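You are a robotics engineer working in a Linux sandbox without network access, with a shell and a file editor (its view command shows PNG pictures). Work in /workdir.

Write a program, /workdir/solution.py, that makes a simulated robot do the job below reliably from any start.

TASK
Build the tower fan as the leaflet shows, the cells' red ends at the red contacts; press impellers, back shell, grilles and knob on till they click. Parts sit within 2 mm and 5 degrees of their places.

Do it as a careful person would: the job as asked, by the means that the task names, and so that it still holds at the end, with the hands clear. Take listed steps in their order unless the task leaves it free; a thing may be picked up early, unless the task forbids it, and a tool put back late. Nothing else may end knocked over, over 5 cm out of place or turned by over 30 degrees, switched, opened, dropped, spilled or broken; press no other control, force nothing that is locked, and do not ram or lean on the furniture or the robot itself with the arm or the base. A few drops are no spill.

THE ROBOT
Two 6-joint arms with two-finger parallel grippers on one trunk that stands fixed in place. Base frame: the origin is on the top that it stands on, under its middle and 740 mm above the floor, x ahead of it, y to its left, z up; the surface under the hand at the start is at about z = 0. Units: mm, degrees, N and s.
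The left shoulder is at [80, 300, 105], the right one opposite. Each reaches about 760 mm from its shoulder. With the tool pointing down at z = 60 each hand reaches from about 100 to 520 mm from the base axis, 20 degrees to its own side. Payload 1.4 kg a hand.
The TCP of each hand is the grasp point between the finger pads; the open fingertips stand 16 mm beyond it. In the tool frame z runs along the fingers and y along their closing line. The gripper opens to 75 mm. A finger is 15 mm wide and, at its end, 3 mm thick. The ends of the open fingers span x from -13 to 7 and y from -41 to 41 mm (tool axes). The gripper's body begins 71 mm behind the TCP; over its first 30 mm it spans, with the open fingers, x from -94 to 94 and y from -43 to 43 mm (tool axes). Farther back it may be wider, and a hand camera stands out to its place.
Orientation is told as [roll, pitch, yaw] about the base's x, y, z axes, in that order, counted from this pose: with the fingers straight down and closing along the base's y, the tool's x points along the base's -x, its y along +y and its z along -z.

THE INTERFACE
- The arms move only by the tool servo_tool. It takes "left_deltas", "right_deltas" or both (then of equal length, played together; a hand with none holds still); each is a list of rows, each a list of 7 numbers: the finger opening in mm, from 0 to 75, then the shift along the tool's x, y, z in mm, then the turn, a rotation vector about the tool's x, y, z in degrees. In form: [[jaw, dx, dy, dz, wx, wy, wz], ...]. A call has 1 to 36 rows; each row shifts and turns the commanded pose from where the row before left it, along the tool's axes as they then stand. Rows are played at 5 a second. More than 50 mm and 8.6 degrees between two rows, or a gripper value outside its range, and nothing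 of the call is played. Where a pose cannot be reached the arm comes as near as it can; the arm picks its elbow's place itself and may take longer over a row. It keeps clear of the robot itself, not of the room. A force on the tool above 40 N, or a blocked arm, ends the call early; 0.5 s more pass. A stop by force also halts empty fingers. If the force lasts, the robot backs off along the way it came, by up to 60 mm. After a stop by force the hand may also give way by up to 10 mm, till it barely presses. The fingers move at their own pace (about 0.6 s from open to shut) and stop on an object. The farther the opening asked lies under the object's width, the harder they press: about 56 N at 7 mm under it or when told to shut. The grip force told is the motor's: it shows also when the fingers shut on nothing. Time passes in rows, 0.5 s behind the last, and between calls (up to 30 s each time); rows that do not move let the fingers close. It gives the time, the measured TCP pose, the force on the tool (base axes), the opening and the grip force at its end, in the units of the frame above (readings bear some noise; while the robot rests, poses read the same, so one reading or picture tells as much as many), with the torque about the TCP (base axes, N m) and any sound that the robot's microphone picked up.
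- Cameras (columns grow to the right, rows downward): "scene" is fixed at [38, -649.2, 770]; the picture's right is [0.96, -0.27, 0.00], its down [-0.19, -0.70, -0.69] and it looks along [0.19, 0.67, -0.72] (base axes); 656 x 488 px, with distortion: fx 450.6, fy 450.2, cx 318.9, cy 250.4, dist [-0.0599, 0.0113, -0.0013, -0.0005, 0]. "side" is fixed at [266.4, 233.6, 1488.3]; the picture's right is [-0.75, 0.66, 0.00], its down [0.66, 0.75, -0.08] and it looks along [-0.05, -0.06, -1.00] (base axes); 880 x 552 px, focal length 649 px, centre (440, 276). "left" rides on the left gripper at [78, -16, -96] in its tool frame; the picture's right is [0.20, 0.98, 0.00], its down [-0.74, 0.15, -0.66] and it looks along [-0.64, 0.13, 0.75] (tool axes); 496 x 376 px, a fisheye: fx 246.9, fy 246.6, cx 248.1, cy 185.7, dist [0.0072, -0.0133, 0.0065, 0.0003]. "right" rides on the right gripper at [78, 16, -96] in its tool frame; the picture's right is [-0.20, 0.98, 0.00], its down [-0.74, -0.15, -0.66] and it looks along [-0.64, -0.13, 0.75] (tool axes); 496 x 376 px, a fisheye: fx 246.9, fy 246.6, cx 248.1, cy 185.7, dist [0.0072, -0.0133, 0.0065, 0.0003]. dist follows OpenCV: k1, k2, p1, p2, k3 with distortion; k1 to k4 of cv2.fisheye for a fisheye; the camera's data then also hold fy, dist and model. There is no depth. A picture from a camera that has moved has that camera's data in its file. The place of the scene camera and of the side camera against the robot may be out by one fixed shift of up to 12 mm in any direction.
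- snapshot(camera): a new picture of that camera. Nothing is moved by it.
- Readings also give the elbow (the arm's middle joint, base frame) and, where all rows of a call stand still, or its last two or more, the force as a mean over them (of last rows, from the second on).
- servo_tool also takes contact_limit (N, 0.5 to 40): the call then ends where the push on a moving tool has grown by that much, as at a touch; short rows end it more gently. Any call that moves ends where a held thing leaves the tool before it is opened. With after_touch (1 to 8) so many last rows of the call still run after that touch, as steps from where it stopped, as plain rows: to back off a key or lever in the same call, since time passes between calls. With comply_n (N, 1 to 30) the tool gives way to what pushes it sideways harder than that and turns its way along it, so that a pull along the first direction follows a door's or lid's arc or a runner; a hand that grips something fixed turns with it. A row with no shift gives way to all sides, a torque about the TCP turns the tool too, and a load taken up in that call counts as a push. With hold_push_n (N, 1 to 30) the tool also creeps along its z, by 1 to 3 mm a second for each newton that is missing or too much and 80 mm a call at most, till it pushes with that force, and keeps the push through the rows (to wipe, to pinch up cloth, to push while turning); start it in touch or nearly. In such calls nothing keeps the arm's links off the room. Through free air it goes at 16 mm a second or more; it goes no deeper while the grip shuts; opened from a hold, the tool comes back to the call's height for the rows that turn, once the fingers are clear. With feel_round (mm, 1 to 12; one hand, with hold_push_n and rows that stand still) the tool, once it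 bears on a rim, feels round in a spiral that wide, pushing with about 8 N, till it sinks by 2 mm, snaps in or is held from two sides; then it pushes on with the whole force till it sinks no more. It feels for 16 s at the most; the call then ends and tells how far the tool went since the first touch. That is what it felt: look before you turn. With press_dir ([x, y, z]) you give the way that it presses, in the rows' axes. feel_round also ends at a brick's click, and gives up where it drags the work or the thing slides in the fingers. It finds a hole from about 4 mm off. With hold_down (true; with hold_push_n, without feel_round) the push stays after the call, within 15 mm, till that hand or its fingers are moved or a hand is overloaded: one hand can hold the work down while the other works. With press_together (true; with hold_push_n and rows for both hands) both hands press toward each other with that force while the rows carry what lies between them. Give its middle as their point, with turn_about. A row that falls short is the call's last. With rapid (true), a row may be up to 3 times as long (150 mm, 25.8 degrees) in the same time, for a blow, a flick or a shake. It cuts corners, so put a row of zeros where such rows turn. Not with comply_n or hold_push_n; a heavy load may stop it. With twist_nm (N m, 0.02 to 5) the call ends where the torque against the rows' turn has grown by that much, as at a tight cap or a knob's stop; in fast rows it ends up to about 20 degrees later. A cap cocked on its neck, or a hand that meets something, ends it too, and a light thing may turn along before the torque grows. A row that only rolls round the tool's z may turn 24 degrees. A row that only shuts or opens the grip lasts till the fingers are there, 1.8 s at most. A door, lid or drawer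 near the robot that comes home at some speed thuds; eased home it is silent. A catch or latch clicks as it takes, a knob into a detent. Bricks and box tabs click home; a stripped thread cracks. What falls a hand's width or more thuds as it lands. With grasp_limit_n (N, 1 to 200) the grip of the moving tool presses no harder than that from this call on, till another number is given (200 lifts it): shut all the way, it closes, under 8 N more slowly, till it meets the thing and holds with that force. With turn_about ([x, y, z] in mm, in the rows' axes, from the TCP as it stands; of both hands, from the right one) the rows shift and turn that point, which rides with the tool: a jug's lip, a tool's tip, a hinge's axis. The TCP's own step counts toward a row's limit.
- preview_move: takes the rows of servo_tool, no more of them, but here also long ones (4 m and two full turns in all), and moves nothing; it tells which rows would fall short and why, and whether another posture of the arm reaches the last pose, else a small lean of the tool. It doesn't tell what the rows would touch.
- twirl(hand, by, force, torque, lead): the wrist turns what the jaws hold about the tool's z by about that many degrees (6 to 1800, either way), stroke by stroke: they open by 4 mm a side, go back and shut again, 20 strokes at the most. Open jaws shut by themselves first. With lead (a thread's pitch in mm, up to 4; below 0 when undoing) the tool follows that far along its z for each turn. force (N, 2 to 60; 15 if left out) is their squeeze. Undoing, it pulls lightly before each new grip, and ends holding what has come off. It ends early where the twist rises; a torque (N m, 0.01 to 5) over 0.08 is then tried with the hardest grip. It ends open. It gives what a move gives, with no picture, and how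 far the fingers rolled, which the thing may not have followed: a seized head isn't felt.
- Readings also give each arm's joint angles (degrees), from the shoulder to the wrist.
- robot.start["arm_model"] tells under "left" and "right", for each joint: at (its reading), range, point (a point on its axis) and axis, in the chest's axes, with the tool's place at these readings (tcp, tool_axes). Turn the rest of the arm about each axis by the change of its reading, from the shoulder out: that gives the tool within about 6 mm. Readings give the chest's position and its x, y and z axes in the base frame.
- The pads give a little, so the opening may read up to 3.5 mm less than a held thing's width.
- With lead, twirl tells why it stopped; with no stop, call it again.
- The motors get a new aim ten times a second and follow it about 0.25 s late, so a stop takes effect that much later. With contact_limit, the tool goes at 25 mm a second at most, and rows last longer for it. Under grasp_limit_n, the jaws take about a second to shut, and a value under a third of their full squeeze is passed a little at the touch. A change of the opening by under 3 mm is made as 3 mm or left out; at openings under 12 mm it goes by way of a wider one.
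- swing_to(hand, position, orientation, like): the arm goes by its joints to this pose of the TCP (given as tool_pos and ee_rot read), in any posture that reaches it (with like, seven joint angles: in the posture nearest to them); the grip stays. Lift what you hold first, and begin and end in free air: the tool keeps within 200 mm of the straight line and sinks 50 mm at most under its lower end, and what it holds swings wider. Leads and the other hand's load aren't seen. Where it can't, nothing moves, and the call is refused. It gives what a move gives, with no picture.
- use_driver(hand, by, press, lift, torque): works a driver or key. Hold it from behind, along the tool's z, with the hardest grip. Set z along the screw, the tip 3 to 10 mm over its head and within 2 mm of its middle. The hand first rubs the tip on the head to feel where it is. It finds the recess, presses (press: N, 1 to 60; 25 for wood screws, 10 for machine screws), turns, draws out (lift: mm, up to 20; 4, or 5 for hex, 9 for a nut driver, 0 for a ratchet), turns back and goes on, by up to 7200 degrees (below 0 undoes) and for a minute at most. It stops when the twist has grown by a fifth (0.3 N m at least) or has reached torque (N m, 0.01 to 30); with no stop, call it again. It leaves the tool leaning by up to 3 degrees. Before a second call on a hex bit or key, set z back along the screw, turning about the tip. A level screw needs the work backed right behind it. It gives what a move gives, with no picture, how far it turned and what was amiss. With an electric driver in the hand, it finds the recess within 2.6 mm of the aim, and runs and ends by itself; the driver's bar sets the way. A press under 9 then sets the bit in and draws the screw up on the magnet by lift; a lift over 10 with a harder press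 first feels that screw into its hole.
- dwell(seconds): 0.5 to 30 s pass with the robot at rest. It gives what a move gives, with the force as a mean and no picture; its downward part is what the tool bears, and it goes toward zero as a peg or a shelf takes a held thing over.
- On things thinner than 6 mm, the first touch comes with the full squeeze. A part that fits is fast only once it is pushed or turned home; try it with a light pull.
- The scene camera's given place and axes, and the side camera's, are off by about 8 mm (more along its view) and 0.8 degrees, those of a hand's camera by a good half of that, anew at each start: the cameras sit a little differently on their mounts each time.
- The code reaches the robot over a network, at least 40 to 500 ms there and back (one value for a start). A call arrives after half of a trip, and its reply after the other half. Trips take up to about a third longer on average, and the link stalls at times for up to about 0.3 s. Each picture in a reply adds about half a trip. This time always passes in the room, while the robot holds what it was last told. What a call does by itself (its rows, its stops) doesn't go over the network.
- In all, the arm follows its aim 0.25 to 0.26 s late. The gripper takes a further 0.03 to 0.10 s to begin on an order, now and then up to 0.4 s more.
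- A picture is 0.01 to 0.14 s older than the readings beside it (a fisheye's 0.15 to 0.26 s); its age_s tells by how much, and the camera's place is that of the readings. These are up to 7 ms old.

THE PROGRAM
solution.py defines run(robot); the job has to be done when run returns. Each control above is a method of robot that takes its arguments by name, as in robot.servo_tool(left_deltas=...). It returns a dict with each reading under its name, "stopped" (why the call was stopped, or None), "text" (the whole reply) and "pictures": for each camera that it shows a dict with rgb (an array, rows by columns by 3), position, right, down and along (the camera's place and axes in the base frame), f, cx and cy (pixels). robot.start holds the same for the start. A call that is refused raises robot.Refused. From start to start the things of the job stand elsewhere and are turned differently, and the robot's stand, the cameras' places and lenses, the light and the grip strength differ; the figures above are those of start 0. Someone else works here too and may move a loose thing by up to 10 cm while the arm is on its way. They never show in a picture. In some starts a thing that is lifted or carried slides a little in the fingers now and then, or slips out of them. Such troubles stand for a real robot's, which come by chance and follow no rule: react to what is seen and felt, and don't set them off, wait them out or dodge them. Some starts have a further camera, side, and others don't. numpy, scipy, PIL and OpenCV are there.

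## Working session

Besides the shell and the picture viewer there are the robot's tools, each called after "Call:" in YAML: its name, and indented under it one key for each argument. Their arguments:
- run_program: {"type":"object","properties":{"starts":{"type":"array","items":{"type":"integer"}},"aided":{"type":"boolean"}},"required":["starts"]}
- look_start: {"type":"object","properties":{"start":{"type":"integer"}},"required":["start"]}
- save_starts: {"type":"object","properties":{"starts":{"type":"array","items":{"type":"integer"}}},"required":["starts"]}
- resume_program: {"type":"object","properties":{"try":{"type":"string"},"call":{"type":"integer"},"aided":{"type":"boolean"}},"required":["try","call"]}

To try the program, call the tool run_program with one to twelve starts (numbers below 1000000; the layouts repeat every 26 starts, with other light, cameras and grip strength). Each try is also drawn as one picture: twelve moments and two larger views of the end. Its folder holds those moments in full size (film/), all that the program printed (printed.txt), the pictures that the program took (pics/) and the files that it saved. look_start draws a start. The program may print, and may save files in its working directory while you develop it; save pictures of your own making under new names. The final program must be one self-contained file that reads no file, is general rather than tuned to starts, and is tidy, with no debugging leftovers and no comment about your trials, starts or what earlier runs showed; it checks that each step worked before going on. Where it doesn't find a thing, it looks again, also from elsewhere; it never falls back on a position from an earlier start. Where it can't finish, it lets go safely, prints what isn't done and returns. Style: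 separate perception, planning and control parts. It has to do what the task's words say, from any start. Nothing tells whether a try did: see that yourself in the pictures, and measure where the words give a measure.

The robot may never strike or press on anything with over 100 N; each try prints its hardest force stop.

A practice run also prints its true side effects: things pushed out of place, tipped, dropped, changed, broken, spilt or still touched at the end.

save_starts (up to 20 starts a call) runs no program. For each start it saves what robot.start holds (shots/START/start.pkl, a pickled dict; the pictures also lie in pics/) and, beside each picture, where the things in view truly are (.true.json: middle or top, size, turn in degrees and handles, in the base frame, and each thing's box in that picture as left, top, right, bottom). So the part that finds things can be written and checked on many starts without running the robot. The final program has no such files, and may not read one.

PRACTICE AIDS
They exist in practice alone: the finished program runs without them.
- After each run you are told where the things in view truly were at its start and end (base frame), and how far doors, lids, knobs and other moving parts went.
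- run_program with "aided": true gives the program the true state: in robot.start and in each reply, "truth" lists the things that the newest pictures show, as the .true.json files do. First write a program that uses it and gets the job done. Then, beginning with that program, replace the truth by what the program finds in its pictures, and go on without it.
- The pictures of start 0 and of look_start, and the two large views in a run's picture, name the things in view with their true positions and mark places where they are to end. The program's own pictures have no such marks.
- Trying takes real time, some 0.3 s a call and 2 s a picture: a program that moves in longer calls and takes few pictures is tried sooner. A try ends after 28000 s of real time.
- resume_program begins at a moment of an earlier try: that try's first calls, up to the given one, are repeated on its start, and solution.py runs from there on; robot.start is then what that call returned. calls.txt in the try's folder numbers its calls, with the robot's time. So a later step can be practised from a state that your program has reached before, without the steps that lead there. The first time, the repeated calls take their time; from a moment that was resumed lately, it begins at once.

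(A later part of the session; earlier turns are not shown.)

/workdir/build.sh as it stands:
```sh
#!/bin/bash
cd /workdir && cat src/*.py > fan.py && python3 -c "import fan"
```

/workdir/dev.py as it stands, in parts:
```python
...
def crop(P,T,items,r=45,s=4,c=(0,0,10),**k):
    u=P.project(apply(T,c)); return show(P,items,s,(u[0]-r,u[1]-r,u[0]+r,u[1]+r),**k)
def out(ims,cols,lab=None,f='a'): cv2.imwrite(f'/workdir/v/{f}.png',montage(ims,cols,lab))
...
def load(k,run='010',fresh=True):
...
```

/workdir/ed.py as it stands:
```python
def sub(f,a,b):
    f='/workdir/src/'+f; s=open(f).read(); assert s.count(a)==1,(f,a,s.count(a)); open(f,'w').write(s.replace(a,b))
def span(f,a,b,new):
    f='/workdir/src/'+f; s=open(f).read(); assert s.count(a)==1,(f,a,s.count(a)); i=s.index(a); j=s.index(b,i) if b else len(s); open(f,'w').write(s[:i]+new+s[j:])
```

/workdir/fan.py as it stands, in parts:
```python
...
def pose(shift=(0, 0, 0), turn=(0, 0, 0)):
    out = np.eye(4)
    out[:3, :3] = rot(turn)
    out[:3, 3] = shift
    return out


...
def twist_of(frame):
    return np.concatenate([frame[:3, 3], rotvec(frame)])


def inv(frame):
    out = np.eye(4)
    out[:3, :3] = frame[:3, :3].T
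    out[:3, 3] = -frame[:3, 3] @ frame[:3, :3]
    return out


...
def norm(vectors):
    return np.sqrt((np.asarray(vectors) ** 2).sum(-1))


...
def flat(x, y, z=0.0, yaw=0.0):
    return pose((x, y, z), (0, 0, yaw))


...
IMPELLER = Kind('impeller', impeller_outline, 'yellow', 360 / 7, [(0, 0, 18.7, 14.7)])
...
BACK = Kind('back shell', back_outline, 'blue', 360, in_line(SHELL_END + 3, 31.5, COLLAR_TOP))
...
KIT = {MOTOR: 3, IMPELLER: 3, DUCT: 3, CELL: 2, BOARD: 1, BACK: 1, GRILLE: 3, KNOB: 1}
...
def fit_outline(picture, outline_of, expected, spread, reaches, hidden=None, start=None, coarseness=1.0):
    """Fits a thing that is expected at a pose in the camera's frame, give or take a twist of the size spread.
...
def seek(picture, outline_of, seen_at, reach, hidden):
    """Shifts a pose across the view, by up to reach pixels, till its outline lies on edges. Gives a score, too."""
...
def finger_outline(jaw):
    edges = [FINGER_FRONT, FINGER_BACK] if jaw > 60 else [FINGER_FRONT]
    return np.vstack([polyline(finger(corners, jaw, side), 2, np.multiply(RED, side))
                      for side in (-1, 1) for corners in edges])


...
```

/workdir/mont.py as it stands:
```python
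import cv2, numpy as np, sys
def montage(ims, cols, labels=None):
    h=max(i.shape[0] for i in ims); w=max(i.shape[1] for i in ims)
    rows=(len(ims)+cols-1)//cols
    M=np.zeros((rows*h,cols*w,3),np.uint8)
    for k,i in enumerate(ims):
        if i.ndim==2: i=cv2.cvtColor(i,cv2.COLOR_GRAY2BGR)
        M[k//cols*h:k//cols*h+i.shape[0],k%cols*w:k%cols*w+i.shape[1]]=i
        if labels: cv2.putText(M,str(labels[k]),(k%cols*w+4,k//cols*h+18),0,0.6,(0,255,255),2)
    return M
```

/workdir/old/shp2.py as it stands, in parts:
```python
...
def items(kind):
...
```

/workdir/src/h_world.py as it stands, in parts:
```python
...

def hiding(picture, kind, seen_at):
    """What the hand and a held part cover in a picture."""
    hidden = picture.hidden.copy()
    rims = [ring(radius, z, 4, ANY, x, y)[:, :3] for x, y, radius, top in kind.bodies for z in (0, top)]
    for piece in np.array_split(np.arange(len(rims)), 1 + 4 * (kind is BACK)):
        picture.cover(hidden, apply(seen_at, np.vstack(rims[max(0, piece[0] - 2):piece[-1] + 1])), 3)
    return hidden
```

```bash
cd /workdir && python3 - <<'E'
from ed import *
sub('h_world.py','''def hiding(picture''','''def fit_held(picture, kind, mount, gripped):
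    """A fit of a held part near its pose as it was gripped or, if that is clearly better, slid or tilted."""
    def fit(held, reach, spread):
        expected = inv(mount) @ held
        start = expected if kind is BACK else seek(picture, kind.outline, expected, reach, picture.hidden)[1]
        return fit_outline(picture, kind.outline, expected, spread, (6, 5, 4, 3, 2, 2, 2), start=start)

    close = fit(gripped, 8, (2.5, 2.5, 1.2, 0.7, 0.7, 6))
    if close.support > 0.88:
        return close
    wide = max((fit(pose((0, 0, slide), (0, tilt, 0)) @ gripped @ flat(0, 0, 0, yaw), 14, (4, 4, 2.5, 2.5, 2.5, 8))
                for slide in (0, 5) for tilt in (0, -7, 7) for yaw in ((0, -17, 17) if kind is IMPELLER else (0,))),
               key=lambda fit: fit.support)
    return wide if wide.support > close.support + 0.12 else close


def hiding(picture''')
E
./build.sh; cat > t.py <<'E'
from dev import *
import collections
KN={k.name:k for k in KIT}; S=collections.defaultdict(list)
for k in [int(d.split('start')[1]) for d in sorted(glob.glob('runs/013_start*'))][int(sys.argv[1])::2]:
    rigs,V,D=load(k,'013',False); last=None
    for v in V:
        if not v.load: continue
        key=(v.load[1].tobytes(),v.tag); 
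        if key==last: continue
        last=key; kind=KN[v.load[0]]; m=v.rig.mount
        f=fit_held(v.picture,kind,m,v.load[1]); d=twist_of(inv(v.load[1])@m@f.seen_at)
        S[kind.name].append((f.support,*d))
        if f.support<.75 or norm(d[:3])>3 or norm(d[3:5])>3: print(k,v.n,v.tag,kind.name,'%.2f'%f.support,d.round(1),v.picture.jaw)
for n,L in S.items(): L=np.array(L); print(n,len(L),'sup',np.percentile(L[:,0],[5,50]),'med',np.median(L[:,1:],0),'sd',L[:,1:].std(0))
E
export OMP_NUM_THREADS=1; (python3 t.py 0 > o1.txt 2>&1 & python3 t.py 1 > o2.txt 2>&1; wait); cat o1.txt o2.txt
```

```text
0 69 check_seated motor 0.62 [-0.   0.4 -0.3  0.  -0.   0. ] 48.9
0 100 check_seated motor 0.58 [ 0.3 -0.7 -0.2 -0.1  0.1  0. ] 48.9
0 137 check_seated motor 0.64 [-0.4 -0.2 -0.2 -0.2  0.1  0. ] 48.6
0 253 insert duct 0.59 [0.4 0.  1.2 0.4 0.1 0. ] 47.1
0 256 line_up duct 0.69 [ 0.3 -0.3  1.4 -0.3  0.1 -0. ] 47.1
0 263 check_seated duct 0.71 [ 0.4 -0.5  1.2 -0.3  0.1 -0. ] 47.1
0 280 insert duct 0.71 [-0.6 -0.5  0.1 -0.2  0.2  0. ] 47.1
0 525 check_seated cell 0.78 [-0.8  0.   2.5 -0.  -5.   0.1] 16.1
0 608 take back shell 0.67 [-0.4 -0.   0.3 -0.1 -0.3 -0. ] 59.3
0 610 look_past back shell 0.70 [-0.4  0.2  0.3  0.1 -0.3 -0. ] 59.3
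0 612 insert back shell 0.68 [-0.2  0.1  0.2 -0.1 -0.3 -0. ] 59.3
0 615 line_up back shell 0.73 [-0.2  0.1  0.2 -0.  -0.3 -0. ] 59.3
0 785 insert knob 0.56 [ 0.1 -0.2  0.2  0.2 -0.2 -0. ] 20.5
0 787 line_up knob 0.59 [ 0.2 -0.3  0.4  0.1 -0.1  0. ] 20.5
0 802 check_seated knob 0.65 [-0.  -0.6  0.2 -0.2  0.2 -0. ] 20.5
10 73 check_seated motor 0.59 [-0.8 -0.5  0.5  0.4 -0.1  0. ] 48.9
10 126 check_seated motor 0.58 [-0.1 -0.2  0.3  0.1 -0.1  0. ] 48.9
10 161 check_seated motor 0.61 [-0.8 -1.2  0.5  0.3 -0.1 -0. ] 48.6
10 207 take impeller 0.86 [ 1.   0.4  3.5  0.4 -0.4 -4.9] 33.3
10 209 insert impeller 0.69 [ 1.4  0.6  2.8  0.5 -0.4 -6.1] 33.3
10 212 line_up impeller 0.76 [ 1.3  0.5  3.   0.6 -0.4 -5.3] 33.3
10 224 check_seated impeller 0.88 [ 0.   0.3  5.   2.2  1.  -4.9] 33.1
10 255 take impeller 0.79 [-2.9  0.2  1.4  0.1 -0.9 -2.4] 34.6
10 258 insert impeller 0.56 [-3.   0.1  1.1  0.1 -0.5 -4.3] 34.6
10 260 line_up impeller 0.57 [-2.7  0.3  1.   0.  -0.3 -2.3] 34.6
10 292 check_seated impeller 0.60 [-2.7  0.2  1.2  0.1 -0.3 -2.7] 34.6
10 308 take duct 0.62 [ 0.6 -0.3  0.4  0.3 -1.2  0. ] 49.0
10 310 insert duct 0.58 [ 0.6 -0.1  2.  -0.2 -0.1  0. ] 49.0
10 313 line_up duct 0.71 [ 0.2 -0.3  1.9 -0.3  0.4 -0. ] 49.0
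10 336 insert duct 0.63 [-1.4  0.8 -0.   0.5  1.2  0. ] 48.1
10 339 line_up duct 0.74 [-1.4  0.7  0.9  0.1  0.2 -0. ] 48.1
10 346 check_seated duct 0.70 [-1.3  0.6  1.   0.1 -0.  -0. ] 48.0
18 78 check_seated motor 0.62 [-0.2 -1.6  0.2 -0.   0.3 -0. ] 48.8
18 133 check_seated motor 0.54 [-0.6 -0.7  0.6 -0.   0.2 -0. ] 48.8
18 170 check_seated motor 0.58 [-1.  -1.7  1.1  0.3  0.2 -0. ] 48.8
18 187 insert impeller 0.85 [-2.6 -1.1  0.7  1.4  3.2  1.3] 34.0
18 270 take impeller 0.64 [-1.7  0.1  0.5 -0.1 -0.3  1.3] 34.0
18 272 insert impeller 0.65 [-1.5  0.   0.2 -0.  -0.   0.4] 34.0
18 274 line_up impeller 0.60 [-1.5  0.1  0.3 -0.1 -0.   1.6] 34.0
18 287 check_seated impeller 0.67 [-1.8  0.2  0.4  0.  -0.   2. ] 34.0
18 309 insert duct 0.63 [-0.2  2.6  1.   0.3  0.  -0. ] 47.4
18 343 take duct 0.83 [-0.5  2.9  0.7  0.   0.  -0. ] 47.4
18 345 insert duct 0.65 [-0.6  3.   0.7  0.2  0.1  0. ] 47.4
18 348 line_up duct 0.79 [-0.8  2.8  0.9 -0.2  0.3 -0. ] 47.4
18 395 line_up duct 0.75 [-1.5 -0.4  0.  -0.1  0.1  0. ] 48.5
18 626 check_seated board 0.74 [-1.7  0.3  1.   0.  -0.2  0.2] 12.9
18 640 take back shell 0.72 [-1.5  0.2  0.3 -0.1 -0.5  0.3] 59.2
18 642 look_past back shell 0.68 [-1.6  0.4  0.3  0.1 -0.4  0.3] 59.2
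18 644 insert back shell 0.74 [-1.5  0.3  0.2 -0.1 -0.5  0.3] 59.2
18 703 take grille 0.87 [-3.1 -1.4 -0.4 -0.2 -0.3  0. ] 56.2
18 705 insert grille 0.72 [-3.2 -1.3  0.2 -0.  -0.7 -0. ] 56.2
18 709 line_up grille 0.86 [-3.1 -1.4 -0.4 -0.3 -0.3 -0. ] 56.2
18 749 check_seated grille 0.90 [-4.1 -1.5  0.6 -0.  -1.8 -0. ] 56.2
3 69 check_seated motor 0.54 [-0.7 -0.5  0.1  0.1  0.1 -0. ] 48.8
3 109 check_seated motor 0.65 [-0.4  0.   0.6 -0.1 -0.3  0. ] 48.9
5 79 check_seated motor 0.51 [-0.5  0.6 -0.1  0.2 -0.3  0. ] 48.8
5 112 check_seated motor 0.58 [-0.6  0.1 -0.2  0.1 -0.3  0. ] 48.8
5 155 check_seated motor 0.52 [ 0.6  0.9  2.  -0.  -0.4  0. ] 48.8
5 199 insert impeller 0.82 [ 2.   1.1 -5.7 -2.  -1.6  8.9] 30.8
5 201 line_up impeller 0.94 [ 2.4  1.4 -5.9 -1.6 -3.9  8.9] 30.8
5 392 put_down impeller 0.97 [ 2.1  1.2 -6.1 -1.8 -2.   8.9] 30.4
5 760 insert duct 0.54 [0.5 0.2 0.7 0.3 0.  0. ] 47.6
5 764 line_up duct 0.69 [ 0.5 -0.1  0.8 -0.2 -0.1 -0. ] 47.6
5 772 check_seated duct 0.73 [ 0.7 -0.3  0.7 -0.3 -0.2  0. ] 47.6
5 786 take duct 0.67 [ 0.5 -0.3 -0.3  0.2 -0.5  0. ] 47.8
5 788 insert duct 0.60 [ 0.3 -0.5 -0.7  0.1 -0.7  0. ] 47.8
5 820 insert duct 0.70 [-0.8 -0.   0.5 -0.1  0.1  0. ] 47.2
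5 1007 take back shell 0.70 [ 0.2  0.3 -0.   0.  -0.4  0.1] 59.4
5 1009 look_past back shell 0.64 [ 0.3  0.3 -0.1  0.  -0.4  0.1] 59.4
5 1011 insert back shell 0.70 [ 0.3  0.3 -0.   0.  -0.4  0.1] 59.4
5 1087 insert grille 0.75 [-0.1 -0.2  2.   0.6 -0.5 -0. ] 57.4
7 67 check_seated motor 0.62 [ 0.2 -2.  -0.1 -0.1 -0.2 -0. ] 48.8
7 116 check_seated motor 0.56 [ 0.9 -0.1 -0.5 -0.  -0.2  0. ] 48.8
7 174 check_seated motor 0.65 [ 0.8  0.3 -0.   0.  -0.3 -0. ] 48.8
7 311 insert duct 0.62 [-0.6 -0.5  0.4 -0.1 -0.   0. ] 47.9
7 314 line_up duct 0.64 [-0.2 -0.6 -0.1 -0.3 -0.2  0. ] 47.9
7 319 check_seated duct 0.72 [ 0.2 -0.6 -0.4 -0.2 -0.4 -0. ] 47.9
7 335 insert duct 0.56 [-2.2  1.  -3.   1.4 -0.2  0. ] 45.9
7 338 line_up duct 0.58 [-1.9  0.1 -3.6  1.1  0.1 -0. ] 45.9
7 347 check_seated duct 0.62 [-1.6 -0.  -4.   1.2 -0.1 -0. ] 45.9
7 361 take duct 0.69 [-0.8  1.1 -0.5  0.6 -0.3  0. ] 47.2
7 363 insert duct 0.43 [-0.8  1.1 -0.4  0.4 -0.3  0. ] 47.2
7 366 line_up duct 0.52 [-0.9  1.2 -0.6  0.8 -0.1  0. ] 47.2
7 377 check_seated duct 0.53 [-1.   0.7 -0.6  0.2  0.   0. ] 47.1
7 442 check_seated cell 0.65 [ 0.3  0.1 -0.7 -0.   0.9  0.1] 16.2
motor 72 sup [0.55 0.87] med [-0.29 -0.29  0.23 -0.02 -0.13  0.  ] sd [0.55 0.82 0.64 0.23 0.22 0.  ]
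impeller 74 sup [0.63 0.85] med [-0.51  0.21  0.33  0.05 -0.02 -0.96] sd [1.13 0.65 1.58 0.5  0.69 3.81]
duct 56 sup [0.54 0.74] med [-0.52 -0.08  0.31 -0.05  0.03  0.  ] sd [0.75 1.04 1.12 0.4  0.32 0.  ]
cell 30 sup [0.78 0.96] med [-0.25  0.07  0.52 -0.    0.45  0.01] sd [1.35 0.18 0.8  0.   1.15 0.28]
board 16 sup [0.81 0.98] med [ 0.02 -0.22  0.6  -0.03 -0.03 -0.02] sd [0.76 0.46 0.28 0.16 0.28 0.27]
back shell 15 sup [0.66 0.72] med [-0.26  0.26  0.22 -0.04 -0.44  0.11] sd [0.76 0.09 0.13 0.09 0.08 0.13]
grille 32 sup [0.77 0.87] med [-0.21 -0.11  0.6  -0.08 -0.   -0.  ] sd [1.14 0.67 0.6  0.29 0.4  0.  ]
knob 6 sup [0.56 0.76] med [-0.11 -0.43  0.23  0.07  0.03 -0.  ] sd [0.19 0.23 0.66 0.48 0.48 0.  ]
1 71 check_seated motor 0.59 [ 1.   1.   0.2  0.4 -0.1  0. ] 48.9
1 97 check_seated motor 0.63 [-0.1  0.2 -0.2 -0.1  0.1  0. ] 48.8
1 126 check_seated motor 0.66 [ 0.6  0.5  0.  -0.2 -0.1 -0. ] 48.8
1 268 insert duct 0.69 [ 0.5 -0.3 -0.   0.1 -0.2 -0. ] 48.6
1 297 take duct 0.55 [-0.2  0.2  0.1  0.1 -0.4  0. ] 48.4
1 299 insert duct 0.66 [-0.4  0.3  0.1 -0.2 -0.2 -0. ] 48.4
14 88 check_seated motor 0.60 [-0.   1.   0.6  0.3 -0.1  0. ] 48.6
14 110 insert motor 0.96 [-3.1  0.4  0.7 -0.1 -0.2  0. ] 48.6
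14 123 check_seated motor 0.61 [-2.2  0.5  0.1 -0.1 -0.4 -0. ] 48.6
2 67 check_seated motor 0.56 [-0.1  0.4 -0.2 -0.1 -0.1 -0. ] 48.9
2 94 check_seated motor 0.50 [ 0.6 -0.4 -0.5  0.  -0.   0. ] 48.9
2 189 check_seated motor 0.58 [ 0.   0.4 -0.4 -0.2 -0.   0. ] 48.9
4 78 check_seated motor 0.62 [-1.3  0.4 -0.1  0.  -0.1 -0. ] 48.8
4 135 check_seated motor 0.53 [-1.5 -0.5 -0.   0.  -0.1  0. ] 48.8
6 77 check_seated motor 0.63 [-0.4 -0.3 -0.3  0.  -0.1 -0. ] 48.8
6 128 check_seated motor 0.58 [ 0.9 -0.3  0.2 -0.3 -0.  -0. ] 48.8
6 190 check_seated motor 0.61 [ 0.2 -0.8  0.6 -0.1 -0.3  0. ] 48.8
9 67 check_seated motor 0.57 [-0.7  0.   0.3 -0.1  0.   0. ] 49.0
9 103 check_seated motor 0.57 [ 0.2  0.1  0.2 -0.1 -0.2  0. ] 48.7
9 134 check_seated motor 0.61 [-0.8 -0.1  0.1  0.2  0.  -0. ] 48.7
9 180 take impeller 0.72 [ 0.3 -0.   1.1 -0.  -0.1  0.1] 33.8
9 210 take impeller 0.69 [-3.   1.1  0.8 -0.1 -0.4  0.3] 32.0
9 212 put_down impeller 0.64 [-2.8  1.   0.4  0.  -0.1 -0.4] 32.0
9 374 insert duct 0.60 [ 0.4 -0.1 -0.  -0.2  0.5  0. ] 48.2
9 382 line_up duct 0.64 [ 0.5 -0.1  0.1 -0.4  0.5  0. ] 48.2
9 396 check_seated duct 0.69 [ 0.7  0.  -0.1 -0.2  0.3 -0. ] 48.2
9 412 take duct 0.70 [-0.3 -1.8  0.5 -0.2 -0.1 -0. ] 47.8
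9 414 insert duct 0.75 [-0.1 -1.4  0.1 -0.2  0.2 -0. ] 47.8
9 573 put_down duct 0.73 [-0.5 -2.2  0.3 -0.   0.1  0. ] 47.3
9 728 insert duct 0.45 [-1.7 -0.2  1.3 -0.  -0.1  0. ] 48.8
9 733 line_up duct 0.57 [-0.8 -0.4  0.8 -0.2 -0.3  0. ] 48.8
9 756 check_seated duct 0.64 [-0.8 -0.4  0.9 -0.2 -0.6 -0. ] 48.8
9 770 take duct 0.73 [-0.8  0.1 -0.3  0.2  0.6  0. ] 47.6
9 941 look_past back shell 0.63 [-0.3  0.3  0.1 -0.1 -0.2 -0. ] 59.4
9 943 insert back shell 0.71 [-0.1  0.2  0.  -0.3 -0.3 -0. ] 59.4
9 1051 insert grille 0.73 [-0.  -0.6  0.7 -0.1  0.4  0. ] 56.5
9 1100 insert knob 0.49 [ 0.8  0.3 -0.   0.1 -0.1 -0. ] 20.5
9 1102 line_up knob 0.53 [ 0.8  0.3  0.   0.1 -0.1  0. ] 20.5
9 1110 check_seated knob 0.45 [ 0.6 -0.1 -0.2 -0.1  0.1 -0. ] 20.5
motor 68 sup [0.57 0.87] med [-0.14  0.16  0.11 -0.05 -0.06 -0.  ] sd [0.89 0.45 0.37 0.15 0.18 0.  ]
impeller 46 sup [0.73 0.87] med [ 0.16  0.22  0.45  0.03 -0.08  0.04] sd [0.76 0.48 0.36 0.12 0.15 1.46]
duct 28 sup [0.55 0.75] med [-0.31 -0.26  0.09 -0.17 -0.    0.  ] sd [0.65 0.56 0.53 0.2  0.31 0.  ]
cell 8 sup [0.92 0.99] med [ 0.66 -0.15  0.31  0.   -0.28 -0.5 ] sd [0.34 0.07 0.28 0.   0.09 0.12]
board 6 sup [0.84 0.95] med [-0.58  0.16  0.89 -0.07 -0.26 -0.11] sd [0.57 0.38 0.56 0.11 0.11 0.09]
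back shell 5 sup [0.64 0.77] med [-0.16  0.31  0.08 -0.05 -0.26 -0.03] sd [0.05 0.06 0.04 0.12 0.05 0.01]
grille 12 sup [0.78 0.88] med [-0.04  0.08  0.76 -0.11  0.36 -0.  ] sd [0.34 0.87 0.51 0.1  0.12 0.  ]
knob 6 sup [0.46 0.68] med [ 0.68  0.03  0.01  0.06  0.02 -0.  ] sd [0.41 0.36 0.18 0.12 0.13 0.  ]
```

```bash
cd /workdir && cat > t.py <<'E'
from dev import *
KN={k.name:k for k in KIT}; ims=[];lab=[]
for k,ns in((18,(343,348)),(7,(338,363)),(9,(728,1102)),(10,(260,310))):
    rigs,V,D=load(k,'013',False)
    for v in V:
        if v.n in ns:
            kind=KN[v.load[0]]; m=v.rig.mount; f=fit_held(v.picture,kind,m,v.load[1])
            ims.append(crop(v.picture,f.seen_at,[(f.seen_at,kind.outline),(inv(m),finger_outline(v.picture.jaw),(0,255,0))],r=62,s=3,c=(0,0,12))); lab.append(f'{k} {v.n} {f.support:.2f}')
out(ims,4,lab)
E
python3 t.py
```

```text
(no output)
```

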